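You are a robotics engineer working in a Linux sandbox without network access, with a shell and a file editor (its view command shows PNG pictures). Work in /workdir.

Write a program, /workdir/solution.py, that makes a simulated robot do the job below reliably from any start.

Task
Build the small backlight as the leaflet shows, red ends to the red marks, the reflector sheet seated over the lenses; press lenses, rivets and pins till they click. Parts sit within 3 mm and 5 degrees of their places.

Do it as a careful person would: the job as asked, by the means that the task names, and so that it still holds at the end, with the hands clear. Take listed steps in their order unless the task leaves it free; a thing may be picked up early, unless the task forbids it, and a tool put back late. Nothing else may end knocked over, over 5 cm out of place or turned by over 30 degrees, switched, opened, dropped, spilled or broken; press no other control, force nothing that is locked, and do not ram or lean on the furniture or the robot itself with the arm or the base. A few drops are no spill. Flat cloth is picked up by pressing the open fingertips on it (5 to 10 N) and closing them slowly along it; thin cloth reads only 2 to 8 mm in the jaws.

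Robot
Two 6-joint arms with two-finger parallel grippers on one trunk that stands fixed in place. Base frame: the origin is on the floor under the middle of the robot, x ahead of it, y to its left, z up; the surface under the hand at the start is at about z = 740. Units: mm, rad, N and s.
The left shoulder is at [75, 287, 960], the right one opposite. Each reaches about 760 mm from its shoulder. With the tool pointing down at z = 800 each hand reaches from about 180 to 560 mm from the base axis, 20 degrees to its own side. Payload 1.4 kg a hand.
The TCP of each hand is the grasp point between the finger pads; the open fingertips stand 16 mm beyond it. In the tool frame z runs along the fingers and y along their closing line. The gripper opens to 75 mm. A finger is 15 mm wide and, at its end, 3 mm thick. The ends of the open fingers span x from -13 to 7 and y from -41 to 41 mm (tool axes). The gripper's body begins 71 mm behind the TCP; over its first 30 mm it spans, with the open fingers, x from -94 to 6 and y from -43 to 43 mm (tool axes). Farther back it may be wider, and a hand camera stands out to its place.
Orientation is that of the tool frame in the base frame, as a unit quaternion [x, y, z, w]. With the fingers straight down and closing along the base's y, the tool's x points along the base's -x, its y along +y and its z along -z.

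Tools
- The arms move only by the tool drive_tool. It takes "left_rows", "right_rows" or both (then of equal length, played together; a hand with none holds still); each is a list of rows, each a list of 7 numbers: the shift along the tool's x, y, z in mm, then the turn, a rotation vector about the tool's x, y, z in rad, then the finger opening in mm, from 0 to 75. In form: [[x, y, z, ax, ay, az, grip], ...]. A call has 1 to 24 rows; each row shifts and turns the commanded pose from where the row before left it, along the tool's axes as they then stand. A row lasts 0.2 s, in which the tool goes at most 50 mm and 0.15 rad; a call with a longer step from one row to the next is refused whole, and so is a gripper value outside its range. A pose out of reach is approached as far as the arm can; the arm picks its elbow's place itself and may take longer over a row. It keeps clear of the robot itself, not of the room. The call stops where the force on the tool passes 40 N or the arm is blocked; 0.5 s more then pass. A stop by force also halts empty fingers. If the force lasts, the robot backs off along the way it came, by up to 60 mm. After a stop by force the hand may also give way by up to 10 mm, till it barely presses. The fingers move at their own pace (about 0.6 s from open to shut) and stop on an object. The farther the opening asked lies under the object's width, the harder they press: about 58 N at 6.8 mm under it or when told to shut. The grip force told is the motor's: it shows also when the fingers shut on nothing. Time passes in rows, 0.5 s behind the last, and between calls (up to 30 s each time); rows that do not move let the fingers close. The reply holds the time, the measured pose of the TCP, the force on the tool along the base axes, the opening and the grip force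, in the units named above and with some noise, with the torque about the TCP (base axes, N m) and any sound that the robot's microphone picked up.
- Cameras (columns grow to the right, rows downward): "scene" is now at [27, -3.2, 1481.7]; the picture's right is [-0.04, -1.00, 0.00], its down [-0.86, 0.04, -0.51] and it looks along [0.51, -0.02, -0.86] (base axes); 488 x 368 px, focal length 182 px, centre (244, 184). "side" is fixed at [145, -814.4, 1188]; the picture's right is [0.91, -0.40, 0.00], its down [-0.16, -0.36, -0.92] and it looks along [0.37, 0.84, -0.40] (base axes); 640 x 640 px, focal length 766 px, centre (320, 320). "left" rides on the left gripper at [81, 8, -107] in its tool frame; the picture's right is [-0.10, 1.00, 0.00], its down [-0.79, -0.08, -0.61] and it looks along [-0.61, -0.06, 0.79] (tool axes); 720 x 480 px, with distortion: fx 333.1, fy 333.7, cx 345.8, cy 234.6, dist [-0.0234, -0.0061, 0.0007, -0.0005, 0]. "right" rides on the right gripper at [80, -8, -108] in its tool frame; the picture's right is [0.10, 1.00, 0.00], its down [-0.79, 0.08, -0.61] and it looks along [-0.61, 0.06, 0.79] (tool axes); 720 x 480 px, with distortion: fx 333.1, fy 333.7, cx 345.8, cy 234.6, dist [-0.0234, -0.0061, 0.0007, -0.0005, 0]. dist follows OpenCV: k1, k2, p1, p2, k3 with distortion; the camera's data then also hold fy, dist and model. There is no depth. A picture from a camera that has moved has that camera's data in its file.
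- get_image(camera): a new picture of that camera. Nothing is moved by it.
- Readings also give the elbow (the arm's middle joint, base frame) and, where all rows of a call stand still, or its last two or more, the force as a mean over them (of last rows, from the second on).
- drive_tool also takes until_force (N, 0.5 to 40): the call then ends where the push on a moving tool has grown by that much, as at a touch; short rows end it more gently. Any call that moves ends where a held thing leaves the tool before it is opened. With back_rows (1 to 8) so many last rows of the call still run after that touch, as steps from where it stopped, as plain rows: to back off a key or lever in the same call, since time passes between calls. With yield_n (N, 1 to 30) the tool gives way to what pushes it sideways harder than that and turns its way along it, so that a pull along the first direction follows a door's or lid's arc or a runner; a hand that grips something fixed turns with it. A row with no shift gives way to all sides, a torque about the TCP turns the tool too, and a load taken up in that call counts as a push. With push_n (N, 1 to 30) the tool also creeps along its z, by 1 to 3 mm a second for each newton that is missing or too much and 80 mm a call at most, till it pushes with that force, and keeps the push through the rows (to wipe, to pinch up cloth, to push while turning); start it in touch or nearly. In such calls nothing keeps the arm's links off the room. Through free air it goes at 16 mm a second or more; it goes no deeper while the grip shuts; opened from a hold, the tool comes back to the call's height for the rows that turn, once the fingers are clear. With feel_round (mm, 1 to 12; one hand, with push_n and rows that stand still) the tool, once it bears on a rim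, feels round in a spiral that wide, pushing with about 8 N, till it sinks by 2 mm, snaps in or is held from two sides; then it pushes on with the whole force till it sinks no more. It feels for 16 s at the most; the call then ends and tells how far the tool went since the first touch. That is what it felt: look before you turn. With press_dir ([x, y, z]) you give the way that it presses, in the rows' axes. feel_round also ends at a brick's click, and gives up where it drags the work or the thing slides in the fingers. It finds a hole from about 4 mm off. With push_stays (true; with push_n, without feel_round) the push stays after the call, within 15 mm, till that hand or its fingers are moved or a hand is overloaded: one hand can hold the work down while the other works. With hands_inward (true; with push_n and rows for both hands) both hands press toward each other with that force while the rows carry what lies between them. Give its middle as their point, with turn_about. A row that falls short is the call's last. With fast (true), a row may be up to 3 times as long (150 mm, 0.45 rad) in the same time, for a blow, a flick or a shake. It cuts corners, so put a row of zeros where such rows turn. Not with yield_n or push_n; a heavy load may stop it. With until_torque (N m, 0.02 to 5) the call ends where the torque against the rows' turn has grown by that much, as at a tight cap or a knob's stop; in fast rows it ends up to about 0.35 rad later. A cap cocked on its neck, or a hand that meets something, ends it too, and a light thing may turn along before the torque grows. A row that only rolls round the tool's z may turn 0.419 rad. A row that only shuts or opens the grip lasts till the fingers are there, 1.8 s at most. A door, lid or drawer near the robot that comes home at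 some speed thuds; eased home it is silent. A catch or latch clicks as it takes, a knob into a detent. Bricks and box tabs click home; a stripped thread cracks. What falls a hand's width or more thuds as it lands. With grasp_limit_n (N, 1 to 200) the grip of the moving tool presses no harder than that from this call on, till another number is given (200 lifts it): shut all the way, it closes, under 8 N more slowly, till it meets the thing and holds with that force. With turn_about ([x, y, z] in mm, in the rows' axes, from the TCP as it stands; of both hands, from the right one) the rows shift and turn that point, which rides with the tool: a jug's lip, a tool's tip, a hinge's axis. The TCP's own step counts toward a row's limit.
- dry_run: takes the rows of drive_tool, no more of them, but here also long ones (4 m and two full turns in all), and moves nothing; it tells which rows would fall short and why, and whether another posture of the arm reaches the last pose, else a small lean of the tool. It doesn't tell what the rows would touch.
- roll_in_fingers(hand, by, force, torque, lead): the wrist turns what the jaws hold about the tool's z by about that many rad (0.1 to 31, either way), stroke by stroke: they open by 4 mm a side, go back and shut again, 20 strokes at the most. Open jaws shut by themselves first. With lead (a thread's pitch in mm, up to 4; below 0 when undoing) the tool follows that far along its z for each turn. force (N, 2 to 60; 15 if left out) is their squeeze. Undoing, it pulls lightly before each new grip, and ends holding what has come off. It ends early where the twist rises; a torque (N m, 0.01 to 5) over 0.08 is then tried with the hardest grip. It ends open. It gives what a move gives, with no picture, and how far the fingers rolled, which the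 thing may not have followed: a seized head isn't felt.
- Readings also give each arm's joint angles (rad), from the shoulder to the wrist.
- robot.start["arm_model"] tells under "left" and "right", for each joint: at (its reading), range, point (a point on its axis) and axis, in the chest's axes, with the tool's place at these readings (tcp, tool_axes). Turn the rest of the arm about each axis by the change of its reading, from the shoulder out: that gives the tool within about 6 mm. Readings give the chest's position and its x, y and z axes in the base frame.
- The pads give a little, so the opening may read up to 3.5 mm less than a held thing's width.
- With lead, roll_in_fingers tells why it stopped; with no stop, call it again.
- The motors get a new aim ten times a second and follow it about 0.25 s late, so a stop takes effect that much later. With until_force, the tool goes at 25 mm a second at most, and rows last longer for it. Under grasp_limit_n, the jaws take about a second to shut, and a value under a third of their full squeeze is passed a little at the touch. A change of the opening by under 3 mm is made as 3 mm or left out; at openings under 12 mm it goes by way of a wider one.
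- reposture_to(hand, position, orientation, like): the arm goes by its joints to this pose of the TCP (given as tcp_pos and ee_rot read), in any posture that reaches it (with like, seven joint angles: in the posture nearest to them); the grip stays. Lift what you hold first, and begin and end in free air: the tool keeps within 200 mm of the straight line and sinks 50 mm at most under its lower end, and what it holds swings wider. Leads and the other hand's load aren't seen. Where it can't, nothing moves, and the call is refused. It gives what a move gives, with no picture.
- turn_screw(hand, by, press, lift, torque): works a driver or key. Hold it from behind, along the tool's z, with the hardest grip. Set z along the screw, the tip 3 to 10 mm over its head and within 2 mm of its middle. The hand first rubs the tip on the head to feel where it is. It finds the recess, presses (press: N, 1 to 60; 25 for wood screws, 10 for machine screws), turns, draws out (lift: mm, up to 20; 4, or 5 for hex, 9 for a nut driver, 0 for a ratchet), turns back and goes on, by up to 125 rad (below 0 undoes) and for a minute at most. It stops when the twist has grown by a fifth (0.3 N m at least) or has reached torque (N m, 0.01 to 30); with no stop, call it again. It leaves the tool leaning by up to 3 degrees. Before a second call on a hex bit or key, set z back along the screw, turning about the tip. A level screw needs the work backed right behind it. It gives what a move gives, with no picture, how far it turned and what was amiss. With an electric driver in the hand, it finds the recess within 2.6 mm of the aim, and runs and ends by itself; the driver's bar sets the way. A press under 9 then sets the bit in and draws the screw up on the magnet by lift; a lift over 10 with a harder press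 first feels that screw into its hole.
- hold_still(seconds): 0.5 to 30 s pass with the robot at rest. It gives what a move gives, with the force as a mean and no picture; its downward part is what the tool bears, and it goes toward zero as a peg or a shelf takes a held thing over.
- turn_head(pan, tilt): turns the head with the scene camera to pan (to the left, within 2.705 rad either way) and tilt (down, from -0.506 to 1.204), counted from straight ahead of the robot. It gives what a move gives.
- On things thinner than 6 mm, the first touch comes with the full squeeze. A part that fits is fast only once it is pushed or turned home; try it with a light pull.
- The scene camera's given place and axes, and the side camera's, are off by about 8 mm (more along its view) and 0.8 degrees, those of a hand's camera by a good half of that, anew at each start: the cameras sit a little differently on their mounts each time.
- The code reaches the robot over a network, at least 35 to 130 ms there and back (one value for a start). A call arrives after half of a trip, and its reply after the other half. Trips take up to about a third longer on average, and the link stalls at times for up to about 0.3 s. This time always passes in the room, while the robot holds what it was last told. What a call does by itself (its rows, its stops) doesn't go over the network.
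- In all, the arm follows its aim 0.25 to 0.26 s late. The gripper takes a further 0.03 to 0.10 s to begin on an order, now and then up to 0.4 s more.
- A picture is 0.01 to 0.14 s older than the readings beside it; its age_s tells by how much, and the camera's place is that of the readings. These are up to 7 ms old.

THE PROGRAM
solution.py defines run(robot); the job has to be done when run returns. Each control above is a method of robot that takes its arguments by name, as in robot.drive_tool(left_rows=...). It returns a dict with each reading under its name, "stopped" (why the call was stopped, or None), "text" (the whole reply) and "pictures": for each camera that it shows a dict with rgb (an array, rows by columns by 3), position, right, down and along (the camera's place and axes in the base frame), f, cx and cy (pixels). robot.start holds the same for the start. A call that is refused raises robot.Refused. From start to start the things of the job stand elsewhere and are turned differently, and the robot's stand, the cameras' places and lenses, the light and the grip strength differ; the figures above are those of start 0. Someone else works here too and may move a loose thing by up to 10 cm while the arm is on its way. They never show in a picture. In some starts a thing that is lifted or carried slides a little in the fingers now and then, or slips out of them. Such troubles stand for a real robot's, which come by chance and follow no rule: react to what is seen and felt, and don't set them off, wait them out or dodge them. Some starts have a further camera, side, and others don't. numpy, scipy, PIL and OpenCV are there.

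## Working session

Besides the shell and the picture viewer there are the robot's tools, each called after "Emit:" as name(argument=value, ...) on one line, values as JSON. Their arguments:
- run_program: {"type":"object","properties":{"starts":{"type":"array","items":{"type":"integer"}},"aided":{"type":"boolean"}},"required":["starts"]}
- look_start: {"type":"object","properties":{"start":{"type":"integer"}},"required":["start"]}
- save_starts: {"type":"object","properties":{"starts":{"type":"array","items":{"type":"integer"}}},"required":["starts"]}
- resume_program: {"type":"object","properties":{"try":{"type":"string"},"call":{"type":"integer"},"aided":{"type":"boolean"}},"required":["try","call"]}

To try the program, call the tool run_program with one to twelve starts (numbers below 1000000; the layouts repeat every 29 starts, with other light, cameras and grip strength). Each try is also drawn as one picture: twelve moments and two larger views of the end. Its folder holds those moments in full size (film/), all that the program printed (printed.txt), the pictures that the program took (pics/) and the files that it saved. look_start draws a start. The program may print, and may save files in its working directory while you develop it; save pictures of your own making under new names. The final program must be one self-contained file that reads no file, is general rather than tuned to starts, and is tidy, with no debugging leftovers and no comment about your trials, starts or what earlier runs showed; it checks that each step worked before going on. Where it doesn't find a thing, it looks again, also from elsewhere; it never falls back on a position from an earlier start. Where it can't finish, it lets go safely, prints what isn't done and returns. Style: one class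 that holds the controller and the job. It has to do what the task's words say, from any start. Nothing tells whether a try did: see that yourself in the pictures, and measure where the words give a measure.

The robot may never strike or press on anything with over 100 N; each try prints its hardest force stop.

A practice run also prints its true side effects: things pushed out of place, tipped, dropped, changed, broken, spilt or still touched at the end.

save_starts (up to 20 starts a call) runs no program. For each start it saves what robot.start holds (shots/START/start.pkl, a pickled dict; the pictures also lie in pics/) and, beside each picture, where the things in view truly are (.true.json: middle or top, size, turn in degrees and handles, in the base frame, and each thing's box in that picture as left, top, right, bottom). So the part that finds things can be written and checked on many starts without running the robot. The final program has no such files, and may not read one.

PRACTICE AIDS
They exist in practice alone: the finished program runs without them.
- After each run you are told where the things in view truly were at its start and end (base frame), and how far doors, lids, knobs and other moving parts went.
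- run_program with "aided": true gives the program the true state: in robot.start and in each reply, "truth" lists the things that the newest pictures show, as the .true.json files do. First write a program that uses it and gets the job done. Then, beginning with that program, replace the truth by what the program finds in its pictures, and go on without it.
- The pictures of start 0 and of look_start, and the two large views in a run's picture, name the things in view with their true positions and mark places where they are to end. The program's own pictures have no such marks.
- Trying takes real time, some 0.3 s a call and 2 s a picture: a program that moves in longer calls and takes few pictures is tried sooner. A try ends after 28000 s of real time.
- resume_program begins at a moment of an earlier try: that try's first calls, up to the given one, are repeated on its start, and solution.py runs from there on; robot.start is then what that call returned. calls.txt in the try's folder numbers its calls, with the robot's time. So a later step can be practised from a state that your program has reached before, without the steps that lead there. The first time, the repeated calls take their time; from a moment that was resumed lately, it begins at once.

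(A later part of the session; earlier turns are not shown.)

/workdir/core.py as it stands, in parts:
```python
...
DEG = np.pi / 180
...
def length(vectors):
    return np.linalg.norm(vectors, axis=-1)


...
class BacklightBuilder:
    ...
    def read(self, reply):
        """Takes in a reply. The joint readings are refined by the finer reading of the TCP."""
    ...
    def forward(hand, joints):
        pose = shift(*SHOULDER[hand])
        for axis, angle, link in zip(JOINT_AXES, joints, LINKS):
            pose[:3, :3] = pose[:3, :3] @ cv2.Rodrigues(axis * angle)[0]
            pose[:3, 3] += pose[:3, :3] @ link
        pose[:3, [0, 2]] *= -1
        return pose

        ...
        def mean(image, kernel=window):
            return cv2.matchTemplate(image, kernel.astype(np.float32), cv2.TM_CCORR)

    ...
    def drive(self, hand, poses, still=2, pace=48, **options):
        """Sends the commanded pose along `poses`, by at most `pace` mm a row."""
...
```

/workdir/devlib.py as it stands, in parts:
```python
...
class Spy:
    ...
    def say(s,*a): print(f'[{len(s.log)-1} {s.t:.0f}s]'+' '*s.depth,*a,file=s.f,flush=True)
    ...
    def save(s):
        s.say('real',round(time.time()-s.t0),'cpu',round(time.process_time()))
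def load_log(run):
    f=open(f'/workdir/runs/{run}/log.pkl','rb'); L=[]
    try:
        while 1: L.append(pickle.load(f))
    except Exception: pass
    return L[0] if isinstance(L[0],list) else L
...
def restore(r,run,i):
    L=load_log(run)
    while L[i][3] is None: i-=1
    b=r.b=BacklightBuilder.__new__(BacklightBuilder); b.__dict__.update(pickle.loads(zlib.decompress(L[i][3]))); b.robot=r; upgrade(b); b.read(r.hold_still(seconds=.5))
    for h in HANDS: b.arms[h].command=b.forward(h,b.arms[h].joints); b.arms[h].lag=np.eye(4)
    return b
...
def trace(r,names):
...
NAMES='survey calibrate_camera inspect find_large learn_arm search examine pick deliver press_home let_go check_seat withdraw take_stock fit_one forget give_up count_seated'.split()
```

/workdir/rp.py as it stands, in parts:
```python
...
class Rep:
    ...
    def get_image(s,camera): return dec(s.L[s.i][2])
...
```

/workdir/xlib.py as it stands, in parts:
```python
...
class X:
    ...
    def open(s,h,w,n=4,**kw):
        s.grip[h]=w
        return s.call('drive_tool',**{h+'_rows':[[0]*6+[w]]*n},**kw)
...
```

```bash
cd /workdir && cat src/45_plan* src/55_look*
```

```text
    # -------------------------------------------------------------- planning

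    def body(self, kind):
        """Points on the surface of a thing, in its own axes."""
        if kind in PROFILES:
            return np.array([(r * np.cos(a), r * np.sin(a), z) for r, z in PROFILES[kind] for a in np.arange(8) * 45 * DEG])
        grid = np.array(list(itertools.product(np.linspace(-1, 1, 13), np.linspace(-1, 1, 7)))) * HALF_SIZE[kind]
        top = self.relief(kind, *grid.T)
        return np.vstack([np.c_[grid, top], np.c_[grid, top - top.min()]])

    @staticmethod
    def relief(kind, x, y):
        """The height of a large thing's top, in its own axes."""
        wall = np.maximum(np.abs(x) - 141, np.abs(y) - 66) * 0.82
        if kind == "board":
            bars = (np.abs(np.abs(x) - 85) < 7) & (y > 11)
            posts = np.any([np.hypot(x - a, y - b) < 8 for a, b, _ in LENS_POSTS], 0)
            holes = np.any([np.hypot(x - a, y - b) < 4 for a, b in MARKS[kind][:, :2]], 0)
            return BOARD_TOP + 10 * bars + 9 * posts - holes
        return {"pan": np.clip(PAN_FLOOR + wall, PAN_FLOOR + 3 * (np.abs(np.abs(y) - 32) > 20), PAN_RIM),
                "sheet": np.clip(wall, 0, 27), "strip": np.full(x.shape, 3.0)}[kind]

    def height_map(self, without=()):
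        heights = self.fixtures.copy()
        for thing in self.things:
            if thing.hand or any(thing is other for other in without):
                continue
            pose = self.pose_of(thing)
            reach = int((30 if thing.kind in PROFILES else 220) / MAP_CELL)
            middle = np.clip((pose[:2, 3] - MAP_CORNER) // MAP_CELL, reach, np.array(MAP_SHAPE) - reach).astype(int)
            window = tuple(slice(m - reach, m + reach) for m in middle)
            cells = MAP_CELLS[window]
            if thing.kind in PROFILES:
                slant = length(pose[:2, 2])
                axis = apply(pose, PROFILES[thing.kind][:, 1:] * UP)
                top = np.max([(length(cells - point[:2]) < radius + 2.5 + 3 * slant) * (point[2] + radius * slant)
                              for point, radius in zip(axis, PROFILES[thing.kind][:, 0])], 0)
            else:
                local = (cells - pose[:2, 3]) @ pose[:2, :2]
                top = (np.all(np.abs(local) < np.add(HALF_SIZE[thing.kind], 2), -1)
                       * (pose[2, 3] + self.relief(thing.kind, local[..., 0], local[..., 1])))
            heights[window] = np.maximum(heights[window], top)
        return heights

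    @staticmethod
    def on_map(grid, points):
        cells = np.clip((points[..., :2] - MAP_CORNER) / MAP_CELL, 0, np.array(MAP_SHAPE) - 1).astype(int)
        return grid[cells[..., 0], cells[..., 1]]

    def hand_balls(self, hand, opening):
        finger = FINGER_BALLS + [0, opening / 2, 0, 0]
        camera = np.c_[apply(self.arms[hand].mount, CAMERA_BALLS[:, :3]), CAMERA_BALLS[:, 3]]
        return np.vstack([finger, finger * [1, -1, 1, 1], HAND_BALLS, camera])

    def clearance(self, heights, poses, balls):
        points = apply(poses, balls[:, :3])
        return (points[..., 2] - balls[:, 3] - self.on_map(heights, points)).min(-1)

    @staticmethod
    def side_grasp(lean, low, ahead=None):
        """The tool round a part that stands on its origin, the fingers' lowest corner at height `low`."""
        corner = np.array([5.0 if lean >= 0 else -6.1, 0, 16])
        if ahead is None:
            ahead = -corner[0] * max(1 - abs(lean) / (45 if lean >= 0 else 30), -0.3)
        return shift(ahead, 0, low) @ pointing_down(0, lean * DEG) @ shift(*-corner)

    @staticmethod
    def centred_grasp(height, lean, roll=0):
        """The tool with the pads' ends well round the point at this height on a part's axis."""
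        return shift(z=height) @ turn(x=roll * DEG) @ pointing_down(0, lean * DEG) @ shift(-0.5, 0, -12.3)

    def grasps(self, part):
        """Ways to hold a part: the tool in the part's axes, a price, and whether the part can be fitted so."""
        low = HANDLING[part.kind].low
        if part.kind == "strip":
            ways = [(shift(x) @ turn(z=heading) @ self.side_grasp(lean, low), (lean / 40) ** 2 + abs(x) / 50, True)
                    for x in (-60, -15, 15, 60) for heading in (0, np.pi) for lean in range(-25, 51, 5)]
        elif part.kind == "sheet":
            walls = [shift(x, -99, 27) @ turn(z=np.pi / 2) for x in (-80, -40, 0, 40, 80)] + [shift(-174, 0, 27)]
            ways = [(wall @ pointing_down(0, 50.6 * DEG) @ turn(z=side * np.pi / 2) @ shift(z=SHEET_BITE)
                     @ turn(y=swing * DEG) @ shift(z=-16), (swing / 30) ** 2 + length(wall[:2, 3]) / 40, True)
                    for wall in walls for side in (-1, 1) for swing in range(-30, 46, 15)]
        else:
            ways = [(self.side_grasp(lean, low), ((lean - 8) / 30) ** 2 + 0.04 * max(lean - 40, 0) ** 2, True)
                    for lean in range(-28, 57, 4)]
        if part.kind in ("rivet", "pin") and self.is_upright(part):
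            ways += [(self.centred_grasp(MIDDLE[part.kind], lean, sign * roll), 9 + (roll / 12) ** 2, False)
                     for lean in range(50, 63, 2) for roll in (15, 25, 30, 35, 40, 45) for sign in (-1, 1)]
        elif part.kind in ("rivet", "pin"):
            ways += [(self.side_grasp(lean, 10, ahead=-2.5 * np.sign(lean) * (lean < 0)), 3, True)
                     for lean in (-42, -40, -38, -36, 54, 56, 58, 60)]
            ways += [(self.centred_grasp(MIDDLE[part.kind], side + lean), 2, False)
                     for side in (90, 180, 270) for lean in range(-52, 53, 13)]
            askew = ((13.5, 14, 5), (13.5, 27, 7), (13.5, 45, 16), (9, 90, 14))[:4 if part.kind == "rivet" else 2]
            ways += [(self.centred_grasp(height, side + lean, sign * roll), price, False) for height, roll, price in askew
                     for side in (90, 270) for lean in (40, 44, 48, 52) for sign in (-1, 1)]
        if self.is_inverted(part):
            underside = shift(z=PROFILES[part.kind][-1, 1]) @ turn(y=np.pi)
            ways += [(underside @ self.side_grasp(lean, 2, -1.5 * np.sign(lean)), 2, False) for lean in range(-33, 55, 3)]
        if part.hand:
            ways.append((inverse(self.local_pose(part)), 0, not part.badly_held))
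        poses, prices, final = map(np.array, zip(*ways))
        variety = np.random.default_rng(self.failures + part.index[0]).uniform(0, min(2 * self.failures, 9), len(prices))
        return Record(poses=poses, prices=prices + variety, final=final)

    def is_upright(self, part):
        return self.pose_of(part)[2, 2] > 0.9

    def is_inverted(self, part):
        return self.pose_of(part)[2, 2] < -0.9

    @staticmethod
    def symmetries(kind):
        count = {"strip": 1, "sheet": 2}.get(kind, 36)
        return np.array([turn(z=2 * np.pi * k / count) for k in range(count)])

    def efforts(self, hand, tools, opening, heights, slack=0):
        """How awkward each of these tool poses is; infinite if out of reach or in collision."""
        joints = self.joints_for(hand, tools)
        able = ~np.isnan(joints[..., 0] + self.joints_for(hand, shift(z=40) @ tools)[..., 0])
        joints = joints[able]
        balls = self.hand_balls(hand, opening)
        room = self.clearance(heights, tools[able], balls[balls[:, 3] >= 2])
        sight = np.linspace([*self.arms[hand].mount[:3, 3], 2], [*FINGERTIPS, 9], 25)[:-6]
        tight = np.minimum(joints - JOINT_LOW - [0, 0, 0.06, 0, 0, 0], JOINT_HIGH - joints)
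        effort = (np.sum(np.exp(-tight / [0.1, 0.1, 0.2, 0.1, 0.1, 0.1]), 1) * 6 + 4 * np.exp(-np.abs(room) / 4)
                  + 0.3 * joints[:, 5] ** 2 + 5 * (self.clearance(heights, tools[able], sight) < 0))
        graze = 3 * slack + 4 * np.abs(tools[able][:, 2, 1])
        clear = ((self.clearance(heights, tools[able], balls) > -graze) & (room > -slack)
                 & (tight.min(1) > 0.03 * (1 - slack)))
        efforts = np.full(able.shape, np.inf)
        efforts[able] = np.where(clear, effort, np.inf)
        return efforts

    @staticmethod
    def stop_at(pose, parent=None, price=0.0, above=3.0, drop=0.0, seat=None, tipped=0):
        """A pose on a part's way, and how far above it the part is lined up and let go.

        A part that is let go while `tipped` settles into the pose of the stop listed that many places earlier.
        """
        return Record(pose=pose, parent=parent, price=price, above=above, drop=drop, seat=seat, tipped=tipped)

    def stop_at_seat(self, kind, seat):
        parent, pose = self.pan, shift(*seat)
        if kind == "lens":
            parent = next(strip for strip in self.all_of("strip") if strip.seat and strip.seat[1] == seat[1])
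            pose = shift(*np.subtract(seat, parent.seat))
        return self.stop_at(pose, parent, 0, HANDLING[kind].above, HANDLING[kind].drop, seat)

    def rate(self, stop, part, grasps, heights, slack):
        """Adds to a stop, for each hand and grasp, the best turn of the part about its axis and the cost."""
        turns, way = self.symmetries(part.kind), HANDLING[part.kind]
        stop.place = self.pose_of(stop.parent) @ stop.pose
        lift = stop.drop if part.hand or part.kind != "strip" else 0
        tools = shift(z=lift) @ stop.place @ turns[:, None] @ grasps.poses
        efforts = np.array([self.efforts(hand, tools, way.loose if stop.seat else way.around, heights, slack)
                            for hand in HANDS])
        if part.kind == "sheet":
            efforts[np.isnan([self.joints_for(hand, tools @ shift(z=-40))[..., 0] for hand in HANDS])] = np.inf
        stop.turns, stop.costs = turns[efforts.argmin(1)], efforts.min(1) + (grasps.prices + stop.price) / 2
        if stop.seat:
            stop.costs[:, ~grasps.final] = np.inf
        return stop

    def plan(self, part, seat, relays=True, slack=0):
        """The next carry that brings a part to a seat, if need be by way of resting places."""
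        heights, grasps = self.height_map(without=[part]), self.grasps(part)
        stops = [self.stop_at(self.pose_of(part)), self.stop_at_seat(part.kind, seat)]
        here, *stops = (self.rate(stop, part, grasps, heights, slack) for stop in stops)
        if part.hand:
            here.costs[:], here.turns[:] = np.inf, np.eye(4)
            here.costs[HANDS.index(part.hand), -1] = 0
        if relays and (here.costs + stops[0].costs).min() > RELAY_COST + 3:
            stops += [self.rate(stop, part, grasps, heights, slack) for stop in self.resting_places(part, heights)]
        costs = np.array([stop.costs + length((stop.place - stops[0].place)[:2, 3]) / 400 for stop in stops])
        onward = np.where(np.arange(len(stops)) == 0, 0, 1000.0 if part.hand else np.inf)[:, None, None]
        for _ in range(4):
            relayed = (costs + (costs + onward).min(0)).min((1, 2), keepdims=True) + RELAY_COST
            onward = np.minimum(onward, relayed[[k - stop.tipped for k, stop in enumerate(stops)]])
        total = here.costs + costs + onward
        stop, hand, grasp = np.unravel_index(total.argmin(), total.shape)
        return Record(part=part, cost=total.min(), hand=HANDS[hand], stop=stops[stop], final=grasps.final[grasp],
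                      grasp=here.turns[hand, grasp] @ grasps.poses[grasp],
                      end=stops[stop].pose @ stops[stop].turns[hand, grasp] @ inverse(here.turns[hand, grasp]))

    def next_carry(self, part, seat):
        """Plans with full clearances, and where that leaves no way, with tighter ones."""
        for slack in (0, 0.5, 1)[2 * bool(part.hand):]:
            carry = self.plan(part, seat, slack=slack)
            if np.isfinite(carry.cost):
                return carry
        raise Setback(f"no hand can bring a {part.kind} to its place")

    def footprint(self, thing, margin=0):
        pose = self.pose_of(thing)
        return np.all(np.abs((MAP_CELLS - pose[:2, 3]) @ pose[:2, :2]) < np.add(HALF_SIZE[thing.kind], margin), -1)

    @staticmethod
    def spread_out(usable, apart):
        """Usable points of the map within easy reach, at least so far apart."""
        points, chosen = MAP_CELLS[usable & (MAP_REACH > 220) & (MAP_REACH < 600)], []
        while len(points):
            chosen.append(points[length(points - [330, 0]).argmin()])
            points = points[length(points - chosen[-1]) > apart]
        return chosen

    def resting_places(self, part, heights):
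        """The stops at which a part can be put down for a while."""
        if part.kind in MARKS:
            poses = []
            for heading in np.arange(0, 180, 30) * DEG:
                offsets = np.moveaxis(np.mgrid[-110:111, -110:111], 0, -1) * MAP_CELL @ turn(z=heading)[:2, :2]
                shape = np.all(np.abs(offsets) < np.add(HALF_SIZE[part.kind], 12), -1).astype(np.float32)
                blocked = cv2.filter2D((~self.table | (heights > TABLE)).astype(np.float32), -1, shape)
                poses += [shift(*point, TABLE) @ turn(z=heading + flip) for point in self.spread_out(blocked < 0.5, 80)[:5]
                          for flip in (0, np.pi)[:3 - len(self.symmetries(part.kind))]]
            return [self.stop_at(pose, above=6, drop=2.5) for pose in poses]
        (board,), (sheet,) = self.all_of("board"), self.all_of("sheet")
        ground = ndimage.minimum_filter(self.table, 31) & ~self.footprint(self.pan) & ~self.footprint(sheet)
        level = ndimage.maximum_filter(heights, 27) - ndimage.minimum_filter(heights, 11) < 0.5
        steady = self.is_upright(part) and not part.badly_held
        stops = [self.stop_at(shift(*point, self.on_map(heights, point)), price=3 if steady else 8)
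                 for point in self.spread_out(ground & level, 70)[:25]]
        if part.kind == "lens":
            snug = [self.stop_at(shift(x, 0, PAN_RAILS), self.pan) for x in LED_STEPS]
        else:
            snug = [self.stop_at(shift(*hole), board, above=12, drop=1.5) for hole in BOARD_HOLES]
        stops += [stop for stop in snug if self.is_vacant(apply(self.pose_of(stop.parent), stop.pose[:3, 3]), part)]
        if self.is_upright(part) and (part.kind == "lens" or not part.hand):
            return stops
        roomy = ground & (ndimage.maximum_filter(heights, 41) < TABLE + 0.5)
        stops += [self.stop_at(shift(*point, TABLE) @ self.lying(part.kind, heading, 90 + 8 * tipped),
                               price=3 + 3 * tipped ** 2, tipped=tipped)
                  for point in self.spread_out(roomy, 130)[:5] for heading in range(0, 360, 45)
                  for tipped in range(3 if self.is_inverted(part) else 1)]
        return stops + [self.stop_at(shift(z=16) @ stop.pose, price=80) for stop in stops[-12:] if part.hand]

    # --------------------------------------------------------------- looking

    def track(self, view, thing, least=3):
        return self.track_outline(view, thing) if thing.kind in PROFILES else self.track_marks(view, thing, least)

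    def is_landmark(self, view, thing):
        if thing.hand or (thing.seat and thing.kind in PROFILES) or not thing.examined:
            return False
        if thing.kind in MARKS:
            return True
        pixels = self.project(view, apply(self.pose_of(thing), self.body(thing.kind)))
        return self.sample(view.free, pixels).min() > 0.9 and np.ptp(pixels[:, 0]) > 15

    def look(self, hand, wanted=None, least=3):
        """Takes a picture and learns from the known things in it; notes on each whether it was seen."""
        view = self.photo(hand)
        for thing in self.things:
            thing.seen = thing is not wanted and self.is_landmark(view, thing) and self.track(view, thing)
        if wanted:
            wanted.seen = self.track(view, wanted, least)
            wanted.seen |= any(sheet.seen and sheet.parent is wanted for sheet in self.all_of("sheet"))
        if wanted and not wanted.seen:
            covariance = self.covariance.copy()
            self.loosen(wanted, 3 * ON_THE_LEVEL)
            wanted.seen = self.track(view, wanted, max(least, 4))
            self.covariance = self.covariance if wanted.seen else covariance
        return view

    def calibrate_camera(self, hand):
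        view = optics_of(self.robot.start["pictures"][hand])
        view.hand, view.opening = hand, self.arms[hand].width
        for outward in (-30, 0, -15, None):
            if self.calibrate_mount([view]):
                return
            if outward is None:
                raise Setback(f"the {hand} camera does not see its fingers")
            self.make_room_for(hand)
            self.take_posture(hand, outward, 330, 900, -10)
            view = self.photo(hand)

    def inspect(self, thing, hands=HANDS):
        """Makes sure of a thing by a look from above; tells whether that worked."""
        least = 4 if thing.seat else {"pan": 6, "board": 7, "sheet": 12}.get(thing.kind, 5)
        middle = MARKS[thing.kind][:, :3].mean(0) if thing.kind in MARKS else MIDDLE[thing.kind] * UP
        for distance, twist, lean in VIEWPOINTS:
            hand = self.aim_at(apply(self.pose_of(thing), middle), distance, hands, twist, lean)
            self.look(hand, thing, least - (thing.examined or twist < 0))
            if thing.seen:
                break
        thing.examined = thing.seen
        return thing.seen

    def find_large(self, thing, view):
        """Finds a large thing anew, beginning with this overview."""
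        for pan in (0.5, -0.2, None):
            others = [self.pose_of(other) for other in self.all_of(thing.kind) if other is not thing]
            covered = thing is self.pan and any(sheet.seat for sheet in self.all_of("sheet"))
            for pose in self.locate(view, "sheet" if covered else thing.kind):
                if all(length((pose - other)[:2, 3]) > 20 for other in others):
                    self.lay_down(thing, pose)
                    if self.inspect(thing):
                        return pose
            if pan is None:
                raise Setback(f"the {thing.kind} is not to be found")
            self.read(self.robot.turn_head(pan=pan, tilt=1.0))
            view = self.overview()

    def lay_down(self, thing, pose):
        """Notes that a large thing lies about there, on whatever is under it."""
        above = [other for other in self.things if other.kind in PROFILES or any(k is thing for k in self.chain(other))]
        points = apply(pose, self.body(thing.kind) * [0.8, 0.6, 1])
        ground = self.on_map(self.height_map(without=above) - self.fixtures, points) + TABLE - points[:, 2]
        height = max(ground.max(), 0) * (thing.kind in HANDLING)
        self.put(thing, shift(z=0.7 * height) @ pose, np.array([20, 20, 0, 0, 0, 7]) + 0.6 * height * ANY_WAY)
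        thing.examined, thing.seat = False, None

    def learn_arm(self, hand):
        """Looks at the nearest large things in several postures, which shows the filter the arm's errors."""
        things = sorted(self.all_of("pan", "board", "sheet"),
                        key=lambda thing: length(self.pose_of(thing)[:3, 3] - SHOULDER[hand]))
        for k, distance, twist, lean in ((0, 200, 50, 0), (0, 220, -50, 0), (0, 180, 0, 35), (1, 220, 0, 25)):
            self.aim_at(self.pose_of(things[k])[:3, 3], distance, [hand], twist, lean)
            self.look(hand)

    def lacking(self):
        return [kind for kind in PROFILES if len(self.all_of(kind)) < len(SEATS[kind])]

    def is_vacant(self, point, but=None):
        return all(length((apply(self.pose_of(part), MIDDLE[part.kind] * UP) - point)[:2]) > 12
                   for part in self.all_of(*PROFILES) if part is not but)

    def sightings(self, views, around, within):
        """What looks like round parts that aren't known yet, in the first of these views and at or near a point."""
        view, ground, black = views[0], self.ground_map(), self.materials(views[0])["black"]
        plain = tuple(MARKS) if self.setbacks else ("board",)
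        allowed = 1 - self.cover(view, [thing for thing in self.things if thing.kind not in plain], 1)
        for pixel in [*self.blobs(view, allowed), *[self.project(view, around)] * (len(views) > 1)]:
            foot = self.foot_under(view, pixel, ground)
            sight = view.camera[:3, 3] - foot
            if self.lacking() and length((foot - around)[:2]) < within and sight[2] > 0.25 * length(sight):
                found = self.best_posture(views, pixel, ground, black)
                if found.merit > 0.5 and self.is_vacant(found.middle):
                    yield found

    def examine(self, point):
        """Looks at a spot from two sides and takes note of the round parts there."""
        hand = self.aim_at(point, 210, twist=-35, lean=5)
        views = [self.look(hand), self.look(self.aim_at(point, 210, [hand], twist=35, lean=30))]
        offers = [*self.sightings(views, point, 80), *self.sightings(views[::-1], point, 80)]
        for found in sorted(offers, key=lambda found: -found.merit):
            if found.merit < 0.58 or found.kind not in self.lacking() or not self.is_vacant(found.middle):
                continue
            part = self.add_thing(found.kind, found.pose, 3 * ON_THE_LEVEL)
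            for view in views:
                self.turn_to(view)
                part.examined |= self.track_outline(view, part)
            if not part.examined:
                self.forget(part)

    def follow_hints(self, points, kinds, examined):
        """Examines those points that are new, as long as parts of these kinds are lacking."""
        for point in points:
            known = [self.pose_of(part)[:3, 3] for part in self.all_of(*PROFILES)]
            if set(kinds) & set(self.lacking()) and all(length((point - spot)[:2]) > 18 for spot in examined + known):
                self.examine(point)
                examined.append(point)

    def search(self, kinds):
        """Looks over the table till all parts of these kinds are known: from the head, then from ever closer."""
        self.follow_hints(self.specks(self.overview()), kinds, [])
        trays = self.all_of("pan", "sheet")
        inside = np.any([self.footprint(tray, 12) for tray in trays], 0)
        wanted = ndimage.minimum_filter(self.table & (self.fixtures == TABLE), 25) & (MAP_REACH < 740)
        for distance, twist in ((380, 0), (280, 30 * (-1) ** self.failures)):
            unseen, examined = wanted & ~(inside & (not self.setbacks)), []
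            while unseen.any() and set(kinds) & set(self.lacking()):
                gain = ndimage.uniform_filter(unseen * 1.0, 120) * unseen / (100 + length(MAP_CELLS - self.last_loss))
                point = np.r_[MAP_CELLS.reshape(-1, 2)[gain.argmax()], TABLE]
                view = self.look(self.aim_at(point, distance, twist=twist, lean=10))
                free, covered = (self.top_view(view, image, TABLE + 8) > 0.5 for image in (view.free, self.cover(view, trays, 1)))
                shown = ndimage.minimum_filter(free, 15) & (inside | ~covered)
                away = length(MAP_CELLS - point[:2])
                unseen = ndimage.binary_opening(unseen & ~(shown & (away < 0.7 * distance)) & (away > 60), iterations=3)
                hints = sorted(self.sightings([view], point, 350), key=lambda hint: -hint.merit)
                self.follow_hints([hint.middle for hint in hints], kinds, examined)

    def survey(self):
        """Finds all things of the job."""
        for hand in HANDS:
            self.calibrate_camera(hand)
            self.arms[hand].grip = 20.0
        view = self.overview()
        for kind in ("pan", "sheet", "board"):
            self.add_thing(kind, (self.locate(view, kind) + [np.eye(4)])[0], ANY_WAY)
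        self.pan, sheet, board = self.things
        self.map_fixtures(view)
        rough = self.find_large(self.pan, view)
        self.head_error = shift(*(self.pose_of(self.pan) - rough)[:2, 3])
        view.camera = self.head_error @ view.camera
        self.find_large(sheet, view)
        self.learn_arm("left")
        self.find_large(board, view)
        self.map_fixtures(view)
        for kind, places in (("strip", STRIP_RESTS), ("lens", LENS_POSTS)):
            for place in places:
                self.add_thing(kind, shift(*place), 0.3 * ON_THE_LEVEL, board).examined = True
        self.learn_arm("right")
        self.search(list(PROFILES))
```

```bash
cd /workdir && cat tmp/t_res.py tmp/t_full.py; cat ed.py build.py; cat sm.sh dv.sh exc.sh
```

```text
def run(robot):
    r=Spy(robot); trace(r,NAMES)
    try:
        r.get_image(camera='scene')
        b=restore(r,'027_start131',600); a=b.arms['right']; r.hold_still(seconds=2); r.get_image(camera='scene')
        A=np.array([-2.5,45,-22,-66,0,-4]); B=np.array([-2.5,68,-56,-66,-1,-5])
        def row():
            im=r.get_image(camera='right')['pictures']['right']['rgb'].astype(float)
            g=(im[:,420:470,1]-im[:,420:470,0]).mean(1)>10; return int(g.sum())
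        for d in ([0,0,0],[-4,0,0],[4,0,0],[0,4,0],[0,0,4],[0,0,-4],[0,0,0]):
            out=[]
            for Q in (A,B):
                q=(Q+[d[0],0,0,0,d[1],d[2]])*DEG; t=r.t; b.drive('right',[b.forward('right',q)]); m=length((b.forward('right',a.joints)-a.command)[:3,3]); t=r.t-t
                r0=row(); b.read(r.hold_still(seconds=2)); out.append((round(t,1),round(float(m),1),r0,row()))
            print(d,*out)
    except Exception: r.say(traceback.format_exc()); print(traceback.format_exc())
    r.save()
_run=run
def run(robot):
    global MOST_FAILURES
    MOST_FAILURES=4
    r=Spy(robot); trace(r,NAMES)
    f=BacklightBuilder.fit_one
    def fit_one(b,kind):
        try: f(b,kind)
        except Setback as e:
            if 'to be found' in str(e): raise KeyboardInterrupt
            raise
    BacklightBuilder.fit_one=fit_one
    try: _run(r)
    except KeyboardInterrupt: print('dev stop')
    except Exception: r.say(traceback.format_exc()); print(traceback.format_exc())
    r.save()
def sub(p,a,b,n=1):
    p=__import__('glob').glob('/workdir/src/'+p+'*')[0]; s=open(p).read(); assert a in s,(p,a); open(p,'w').write(s.replace(a,b) if n==0 else s.replace(a,b,n))
def cut(p,a,b,new):
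    p=__import__('glob').glob('/workdir/src/'+p+'*')[0]; s=open(p).read(); i=s.index(a); j=s.index(b,i) if b else len(s); open(p,'w').write(s[:i]+new+s[j:])
import glob,sys
s=''.join(open(f).read() for f in sorted(glob.glob('/workdir/src/*.py')))
open('/workdir/core.py','w').write(s)
if len(sys.argv)>1:
    s+='\n'+open('/workdir/devlib.py').read()+'\n'+open(sys.argv[1]).read()
open('/workdir/solution.py','w').write(s)
#!/bin/bash
# sm.sh RUN [pattern]: key events
grep -a "${2:-pick\|deliver\|load\|grip (0\|EXC\|HEARD\|STOP\|let_go\|+ pin\|search\|real}" runs/$1/dev.txt | tr -s ' ' | cut -c1-${3:-120}
#!/bin/bash
# dv.sh run [from to]: condensed log
if [ -n "$2" ]; then awk -v a=$2 -v b=$3 '{n=substr($1,2)+0} n>=a&&n<=b' runs/$1/dev.txt | sed 's/  */ /g' | cut -c1-${4:-170}; else
grep -E "EXC|HEARD [^s]|STOPPED|Trace|Error|real| \+ [rp]i|forget|give_up" runs/$1/dev.txt | sed 's/  */ /g' | cut -c1-170; fi
#!/bin/bash
# exc.sh RUN [before] [max]: context of setbacks
grep -a -B${2:-12} -m${3:-4} "EXC" runs/$1/dev.txt | tr -s ' ' | sed 's/\[ /[/g;s/ \]/]/g' | cut -c1-140
```

```bash
cd /workdir && cp -r src src_027 && cat devlib.py && cat > tmp/t_res.py <<'EOF'

def run(robot):
    r=Spy(robot); trace(r,NAMES)
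    try:
        b=restore(r,'027_start131',600); a=b.arms['right']; r.hold_still(seconds=2)
        A=np.array([-2.5,45,-22,-66,0,-4]); B=np.array([-2.5,68,-56,-66,-1,-5])
        def row():
            p=r.get_image(camera='right')['pictures']['right']; im=p['rgb'].astype(float)
            g=(im[:,420:470,1]-im[:,420:470,0]).mean(1)>10; return int(g.sum())
        for n,still in ((3,2),(6,2),(10,2),(3,6)):
            out=[]
            for Q in (A,B):
                q=Q*DEG; t=r.t; b.drive('right',[b.forward('right',x) for x in np.linspace(a.joints,q,n+1)[1:]],still); m=length((b.forward('right',a.joints)-a.command)[:3,3]); t=r.t-t
                r0=row(); b.read(r.hold_still(seconds=2)); out.append((round(t,1),round(float(m),1),r0,row()))
            print(n,still,*out)
    except Exception: r.say(traceback.format_exc()); print(traceback.format_exc())
    r.save()
EOF
python3 build.py tmp/t_res.py
```

```text
import zlib, pickle, time, traceback, copy
np.set_printoptions(precision=2,suppress=True,linewidth=200)
class Spy:
    limit=2700
    def __init__(s,robot):
        s.r=robot; s.start=robot.start; s.Refused=robot.Refused; s.log=[('start',None,robot.start,None)]; s.b=None; s.f=open('dev.txt','w'); s.t0=time.time(); s.t=0; s.depth=0; s.truth=robot.start.get('truth')
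        s.stream=open('log.pkl','wb'); pickle.dump(s.log[0],s.stream)
    def say(s,*a): print(f'[{len(s.log)-1} {s.t:.0f}s]'+' '*s.depth,*a,file=s.f,flush=True)
    def __getattr__(s,name):
        def call(**k):
            if time.time()-s.t0>s.limit: raise KeyboardInterrupt
            o=getattr(s.r,name)(**k)
            st=None
            if name=='get_image' and s.b is not None: st=zlib.compress(pickle.dumps({a:v for a,v in s.b.__dict__.items() if a not in('robot','views','reading') and not callable(v)}),1)
            oo=dict(o); oo['pictures']={c:{**p,'rgb':cv2.imencode('.png',p['rgb'],[cv2.IMWRITE_PNG_COMPRESSION,1])[1]} for c,p in o.get('pictures',{}).items()}
            s.t=o.get('time_s',s.t)
            if name=='get_image': s.truth=o.get('truth')
            if o.get('heard'): s.say('HEARD',o['heard'])
            if o.get('stopped'): s.say('STOPPED',o['stopped'])
            s.log.append(None); pickle.dump((name,k,oo,st),s.stream); s.stream.flush(); return o
        return call
    def save(s):
        s.say('real',round(time.time()-s.t0),'cpu',round(time.process_time()))
def load_log(run):
    f=open(f'/workdir/runs/{run}/log.pkl','rb'); L=[]
    try:
        while 1: L.append(pickle.load(f))
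    except Exception: pass
    return L[0] if isinstance(L[0],list) else L
def upgrade(b):
    for a in b.arms.values():
        if len(a.index)==28: a.index=np.r_[a.index,b.add_states([1e-9])]
def restore(r,run,i):
    L=load_log(run)
    while L[i][3] is None: i-=1
    b=r.b=BacklightBuilder.__new__(BacklightBuilder); b.__dict__.update(pickle.loads(zlib.decompress(L[i][3]))); b.robot=r; upgrade(b); b.read(r.hold_still(seconds=.5))
    for h in HANDS: b.arms[h].command=b.forward(h,b.arms[h].joints); b.arms[h].lag=np.eye(4)
    return b
def brief(b,a):
    if isinstance(a,Record):
        if hasattr(a,'rest'): P=b.pose_of(a); return f'{a.kind}#{a.index[0]//6}{P[:3,3].round(1)}y{np.degrees(np.arctan2(P[1,0],P[0,0])):.0f}t{np.degrees(np.arccos(min(1,P[2,2]))):.0f}'
        if hasattr(a,'grasp'): return f'{a.hand} {brief(b,a.part)} cost{a.cost:.1f} lean{np.degrees(np.arccos(-a.grasp[2,2])):.0f} -> {a.stop.seat or a.end[:3,3].round()}'
        return 'rec'
    if isinstance(a,np.ndarray): return str(a[:3,3].round(1) if a.shape==(4,4) else a.round(1))
    return '' if callable(a) else str(a)
def trace(r,names):
    for n in names:
        def mk(n,f):
            def g(b,*a,**k):
                r.b=b; r.say(n,*[brief(b,x) for x in a]); r.depth+=1
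                try: return f(b,*a,**k)
                except Exception as e:
                    if not hasattr(e,'told'): e.told=1; r.say('EXC',repr(e))
                    raise
                finally: r.depth-=1
            return g
        if hasattr(BacklightBuilder,n): setattr(BacklightBuilder,n,mk(n,getattr(BacklightBuilder,n)))
    B=BacklightBuilder
    def wrapm(n,after,before=lambda *a,**k:None):
        f=getattr(B,n)
        def g(b,*a,**k):
            c=before(b,*a,**k); o=f(b,*a,**k); after(b,o,c,*a,**k); return o
        setattr(B,n,g)
    wrapm('add_thing',lambda b,o,c,*a,**k:r.say('+',brief(b,o)))
    seen=[]
    wrapm('absorb',lambda b,o,c,v,t,p,*a,**k:seen.append(f'{t.kind}#{t.index[0]//6}:{len(p)}/{np.median(o):.2f}/d{length((inverse(b.tool_pose(v.hand))@b.pose_of(t)-c)[:3,3]):.1f}'),lambda b,v,t,*a,**k:inverse(b.tool_pose(v.hand))@b.pose_of(t))
    def looked(b,o,c,hand,wanted=None,*a,**k): r.say('look',hand,wanted and (wanted.kind,bool(wanted.seen)) or '',*seen); seen.clear()
    wrapm('look',looked)
    def loaded(b,o,c,v): h=b.arms[v.hand]; r.say('load w',h.width,b.state[h.held.index]*[1,1,1,57,57,57],*seen); seen.clear()
    wrapm('check_load',loaded)
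    def moved(b,o,c,hand,pose,*a,**k): r.say('  mv',apply(pose,FINGERTIPS).round(1),'miss',(apply(b.tool_pose(hand),FINGERTIPS)-apply(pose,FINGERTIPS)).round(1),'F',b.arms[hand].force,'w',b.arms[hand].width)
    wrapm('move',moved)
    wrapm('set_grip',lambda b,o,c,hand,*a,**k:r.say('  grip',a,b.arms[hand].width,apply(b.tool_pose(hand),FINGERTIPS).round(1)))
NAMES='survey calibrate_camera inspect find_large learn_arm search examine pick deliver press_home let_go check_seat withdraw take_stock fit_one forget give_up count_seated'.split()
```

Emit:
resume_program(try="027_start131", call=599, aided=true)

```text
start 131: the program ran to its end; ended at 1003 s after 34 calls; force stops 0; side effects: none; picture: runs/031_start131/film.png
truly, at the start (base frame, mm): small backlight pan middle [484.0, 128.0, 759.0], turned -90.0 degrees; short backlight strip middle [453.0, -112.0, 765.0], turned -4.0 degrees; short backlight strip middle [449.0, -162.0, 765.0], turned -4.0 degrees; small reflector sheet middle [466.0, 533.0, 753.0], turned 32.0 degrees; clip-on lens middle [301.0, -209.0, 765.0], turned -94.0 degrees; clip-on lens middle [343.0, -211.0, 765.0], turned -94.0 degrees; clip-on lens middle [385.0, -214.0, 765.0], turned -94.0 degrees; clip-on lens middle [427.0, -217.0, 765.0], turned -94.0 degrees; clip-on lens middle [297.0, -258.0, 765.0], turned -94.0 degrees; clip-on lens middle [339.0, -261.0, 765.0], turned -94.0 degrees; clip-on lens middle [381.0, -264.0, 765.0], turned -94.0 degrees; clip-on lens middle [423.0, -267.0, 765.0], turned -94.0 degrees; push rivet middle [551.0, -382.0, 749.0], turned 91.0 degrees; push rivet middle [714.0, -242.0, 749.0], turned -145.0 degrees; push rivet middle [481.0, -397.0, 749.0], turned -136.0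 degrees; push rivet middle [762.0, -329.0, 749.0], turned 77.0 degrees
truly, at the end (base frame, mm): small backlight pan middle [484.0, 128.0, 759.0], turned -90.0 degrees; short backlight strip middle [518.0, 126.0, 751.0], turned -90.0 degrees; short backlight strip middle [450.0, 126.0, 751.0], turned -90.0 degrees; small reflector sheet middle [486.0, 126.0, 765.0], turned -90.0 degrees; clip-on lens middle [518.0, 91.0, 755.0], turned -60.0 degrees; clip-on lens middle [518.0, 161.0, 755.0], turned -40.0 degrees; clip-on lens middle [518.0, 23.0, 755.0], turned -60.0 degrees; clip-on lens middle [519.0, 229.0, 755.0], turned -40.0 degrees; clip-on lens middle [451.0, 229.0, 755.0], turned -40.0 degrees; clip-on lens middle [450.0, 161.0, 755.0], turned -21.0 degrees; push rivet middle [543.0, 56.0, 753.0], turned 148.0 degrees; push rivet middle [543.0, 196.0, 753.0], turned -33.0 degrees; push rivet middle [762.0, -329.0, 749.0], turned 77.0 degrees; support pin middle [569.0, -342.0, 747.0], turned 175.0 degrees; support pin middle [669.0, -82.0, 757.0], turned -31.0 degrees; support pin middle [644.0, -221.0, 747.0], turned 87.0 degrees
3 2 (1.6, 11.2, 130, 207) (1.8, 4.1, 207, 138)
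6 2 (2.4, 4.0, 163, 205) (2.4, 3.6, 206, 138)
10 2 (3.2, 4.6, 185, 204) (3.2, 5.1, 161, 139)
3 6 (2.6, 5.5, 171, 208) (2.6, 3.7, 192, 140)
```

```bash
cd /workdir && cat > tmp/a20.py <<'EOF'
from core import *
exec(open('devlib.py').read())
L=load_log('031_start131')
ims=[]
for i,(n,k,o,st) in enumerate(L):
    if n=='get_image':
        p=o['pictures']['right']; im=cv2.imdecode(p['rgb'],1); ims.append(im)
        print(i,o['time_s'],p.get('age_s'),np.round(p['position']),np.round(o['right_tcp_pos']), o['right_wrist_force'])
    elif n=='drive_tool': print(i,o['time_s'],len(k['right_rows']),o['text'][:0])
print(L[3][2]['text'])
cv2.imwrite('tmp/m.png',np.vstack([np.hstack([cv2.resize(x,(360,240)) for x in ims[j:j+4]]) for j in (0,4,8,12)])[...,::-1])
EOF
PYTHONPATH=$PYTHONPATH:.:.. python3 tmp/a20.py
```

```text
3 961.8 5 Traceback (most recent call last):
  File "/workdir/tmp/a20.py", line 8, in <module>
    print(i,o['time_s'],p.get('age_s'),np.round(p['position']),np.round(o['right_tcp_pos']), o['right_wrist_force'])
            ~^^^^^^^^^^
KeyError: 'time_s'
```

View /workdir/tmp/m.png

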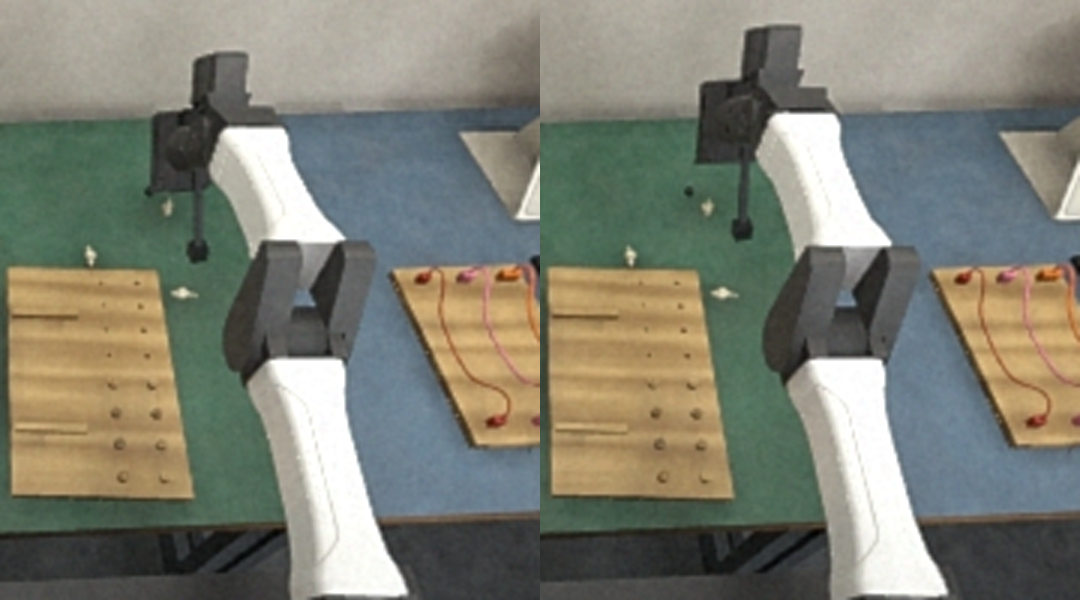

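```bash
cd /workdir && cat > tmp/a20.py <<'EOF'
from core import *
exec(open('devlib.py').read())
L=load_log('031_start131')
ims=[]
for i,(n,k,o,st) in enumerate(L):
    if n=='get_image':
        p=o['pictures']['right']; im=cv2.imdecode(p['rgb'],1); ims.append(im)
        if i<20: print(i,p.get('age_s'),np.round(p['position']))
    elif n and i<20 and 'time_s' in o: print(i,n,o['time_s'],np.round(np.degrees(o['right_joint angles']),1),o['right_wrist_force'],o['right_elbow'])
print(L[3][2]['text']); print(L[4][2]['text'])
cv2.imwrite('tmp/m.png',np.vstack([np.hstack([cv2.resize(x,(300,200)) for x in ims[j:j+4]]) for j in (0,4,8,12)])[...,::-1])
EOF
PYTHONPATH=$PYTHONPATH:.:.. python3 tmp/a20.py
```

```text
0 start 956.3 [-2.6 72.3  0.  33.7 19.3 88.7 -5.2] [-10.3, 0.5, 0.1] [331.1, -311.9, 1039.9]
1 hold_still 957.5 [-2.6 72.3  0.  33.4 19.4 88.7 -5.2] [-9.4, 0.4, -0.5] [331.1, -311.9, 1039.9]
2 hold_still 960.2 [-2.6 72.4  0.  33.4 19.4 88.7 -5.2] [-8.3, 0.6, 0.3] [331.1, -311.9, 1039.9]
3 drive_tool 961.8 [-2.3 45.3  0.  67.9 26.3 89.9 -4.2] [8.2, -0.8, -0.2] [268.1, -307.9, 1145.8]
4 0.02 [ 510. -334.  926.]
5 hold_still 964.6 [-2.3 44.9  0.  68.2 25.5 89.9 -4.2] [6.4, -0.3, 0.3] [266.2, -308.1, 1147.1]
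6 0.033 [ 510. -334.  925.]
7 drive_tool 966.4 [-2.2 67.7  0.  34.5 23.1 89.2 -4.8] [-9.8, 0.4, -0.4] [324.1, -309.9, 1060.0]
8 0.019 [ 613. -339.  889.]
9 hold_still 969.2 [-2.2 68.   0.  34.2 24.  89.2 -4.8] [-8.4, -0.2, -0.6] [325.0, -310.0, 1059.0]
10 0.03 [ 611. -339.  887.]
11 drive_tool 971.6 [-2.2 45.8  0.  66.6 25.5 89.9 -4.2] [5.3, 0.1, 0.0] [268.9, -308.1, 1143.9]
12 0.031 [ 515. -334.  924.]
13 hold_still 974.4 [-2.2 45.8  0.  67.  25.5 89.9 -4.2] [4.3, 0.0, 0.6] [268.9, -308.1, 1143.9]
14 0.048 [ 514. -334.  923.]
15 drive_tool 976.8 [-2.3 68.8  0.  32.7 24.1 89.1 -5. ] [-9.8, 0.5, 0.0] [326.1, -310.1, 1054.9]
16 0.024 [ 613. -339.  887.]
17 hold_still 979.6 [-2.3 68.9  0.  32.3 24.8 89.1 -5. ] [-8.1, -0.6, -0.8] [326.1, -310.1, 1054.9]
18 0.027 [ 613. -339.  888.]
19 drive_tool 982.8 [-2.2 46.2  0.  66.3 25.4 90.  -4.1] [4.1, -1.1, 0.8] [270.0, -307.9, 1142.9]
time_s: 961.8
left_tcp_pos: [160.8, 517.8, 989.2]
left_ee_rot: [-0.539, 0.842, 0.0, 0.0]
left_wrist_force: [0.2, -0.4, -0.6]
left_mean force: [0.19, -0.01, -0.24]
left_wrist_torque: [0.06, 0.0, 0.0]
left_width: 23.4
left_grip_force: 0.0
left_joint angles: [-1.138, 0.045, 0.0, 1.744, 1.353, 1.571, 0.0]
left_elbow: [73.1, 328.9, 1224.0]
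right_tcp_pos: [639.0, -325.8, 892.9]
right_ee_rot: [-0.017, 0.938, -0.018, 0.346]
right_wrist_force: [8.2, -0.8, -0.2]
right_mean force: [5.38, -0.39, -0.43]
right_wrist_torque: [0.0, 0.06, 0.04]
right_width: 26.1
right_grip_force: 0.0
right_joint angles: [-0.04, 0.791, 0.0, 1.185, 0.459, 1.569, -0.073]
right_elbow: [268.1, -307.9, 1145.8]
right joints allow a turn about the tool's z of: [2.094, -1.92]
chest position: [-0.1, -0.0, 960.1]
chest axes: [[1.0, 0.0, 0.0], [0.0, 1.0, 0.0], [0.0, 0.0, 1.0]]
head pan, tilt: [-0.04, 1.047]
taken
```

View /workdir/tmp/m.png

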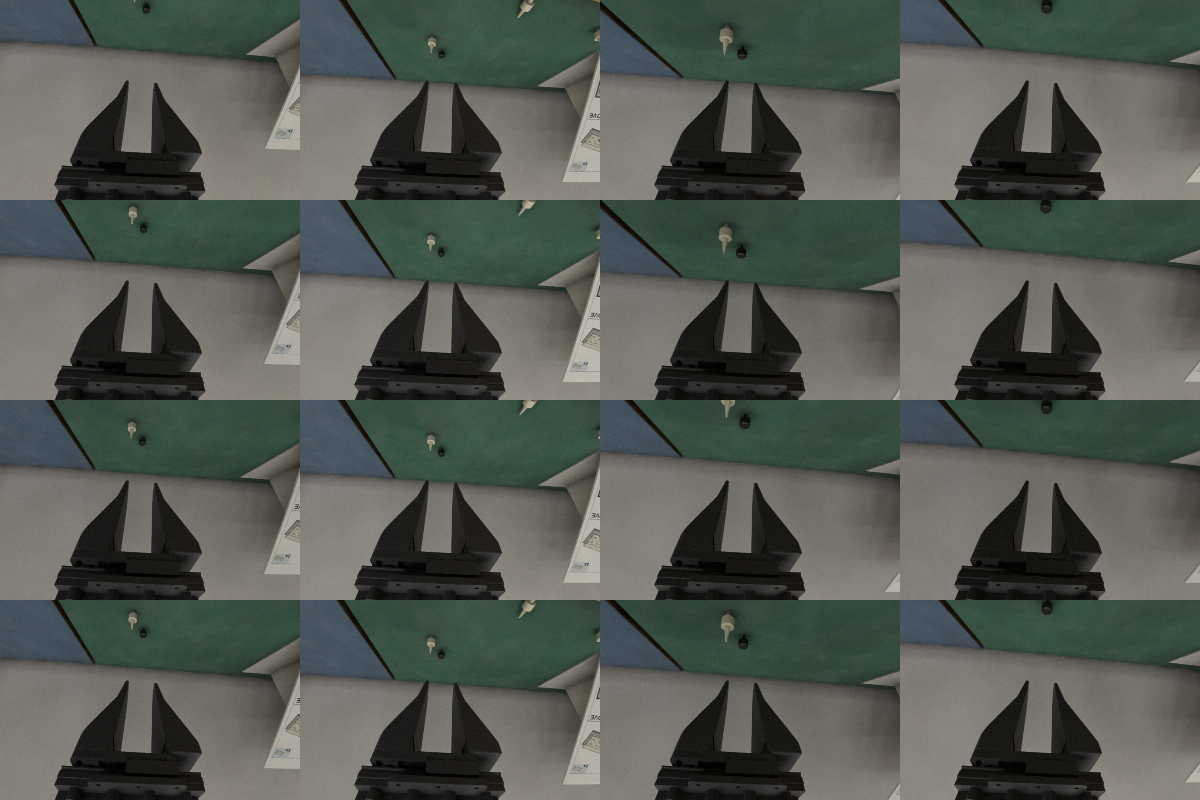

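```bash
cd /workdir && cat > tmp/a21.py <<'EOF'
from core import *
exec(open('devlib.py').read())
import glob,os
seen=set()
for d in sorted(glob.glob('runs/0[12]*_start*'),reverse=True):
    run=os.path.basename(d); s=int(run.split('start')[1])
    if s%29 in seen or not os.path.exists(d+'/log.pkl') or os.path.getsize(d+'/log.pkl')<2e7: continue
    L=load_log(run); sts=[x[3] for x in L if x[3] is not None]
    if len(sts)<30: continue
    seen.add(s%29)
    st=pickle.loads(zlib.decompress(sts[min(len(sts)-1,70)]))
    print(run,s%29,*[np.r_[st['state'][a.index[3:6]].round(),np.degrees(st['state'][a.index[9:12]]).round()] for a in st['arms'].values()])
EOF
PYTHONPATH=$PYTHONPATH:.:.. python3 tmp/a21.py
```

```text
029_start131 15 [ 0.  1.  2. -1.  0.  1.] [23. -2. -4.  5. -1.  4.]
027_start156 11 [-5. -2.  0. -2. -0.  2.] [ 2. -1. -0.  0. -0.  2.]
027_start133 17 [25. -4. -7.  8. -2. -1.] [-14.   2.   1.  -3.   1.  -1.]
027_start125 9 [-23.  -1.   1.  -6.  -0.  -1.] [ 8.  1. -1.  1. -1. -4.]
026_start187 13 [-11.   3.   2.  -4.  -2.  -1.] [-13.   3.  -2.  -3.   1.  -1.]
026_start120 4 [ 2. -1. -2.  1.  0.  0.] [ 4. -5. -1.  1. -2.  2.]
025_start94 7 [ 9. -1. -2.  2.  1.  1.] [13.  2. -2.  3.  0. -2.]
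025_start109 22 [ 5.  0. -2.  1.  0.  0.] [ 9. -2. -3.  2. -0.  1.]
023_start118 2 [-2. -1. -2. -2.  0.  1.] [ 5. -5. -1.  1. -3.  2.]
023_start112 25 [ 7. -0. -1.  1. -0.  0.] [-11.   1.   1.  -3.   1.  -0.]
023_start108 21 [11. -4. -1.  3. -3.  3.] [ 8.  1. -2.  2.  1. -0.]
020_start101 14 [10.  1. -2.  3. -1. -2.] [-4.  2. -2. -1.  1.  0.]
015_start45 16 [-3. -1. -0. -1. -1.  1.] [-1.  5. -0. -1.  2. -2.]
013_start5 5 [-2.  3.  1. -2.  1.  1.] [ 7.  9. -3.  2.  2. -4.]
013_start0 0 [-18.  -3.   0.  -3.  -1.   3.] [11.  3. -3.  3.  1. -1.]
012_start1 1 [ 9. -2. -2.  2. -0.  2.] [ 4. -1. -2.  1. -1.  0.]
```

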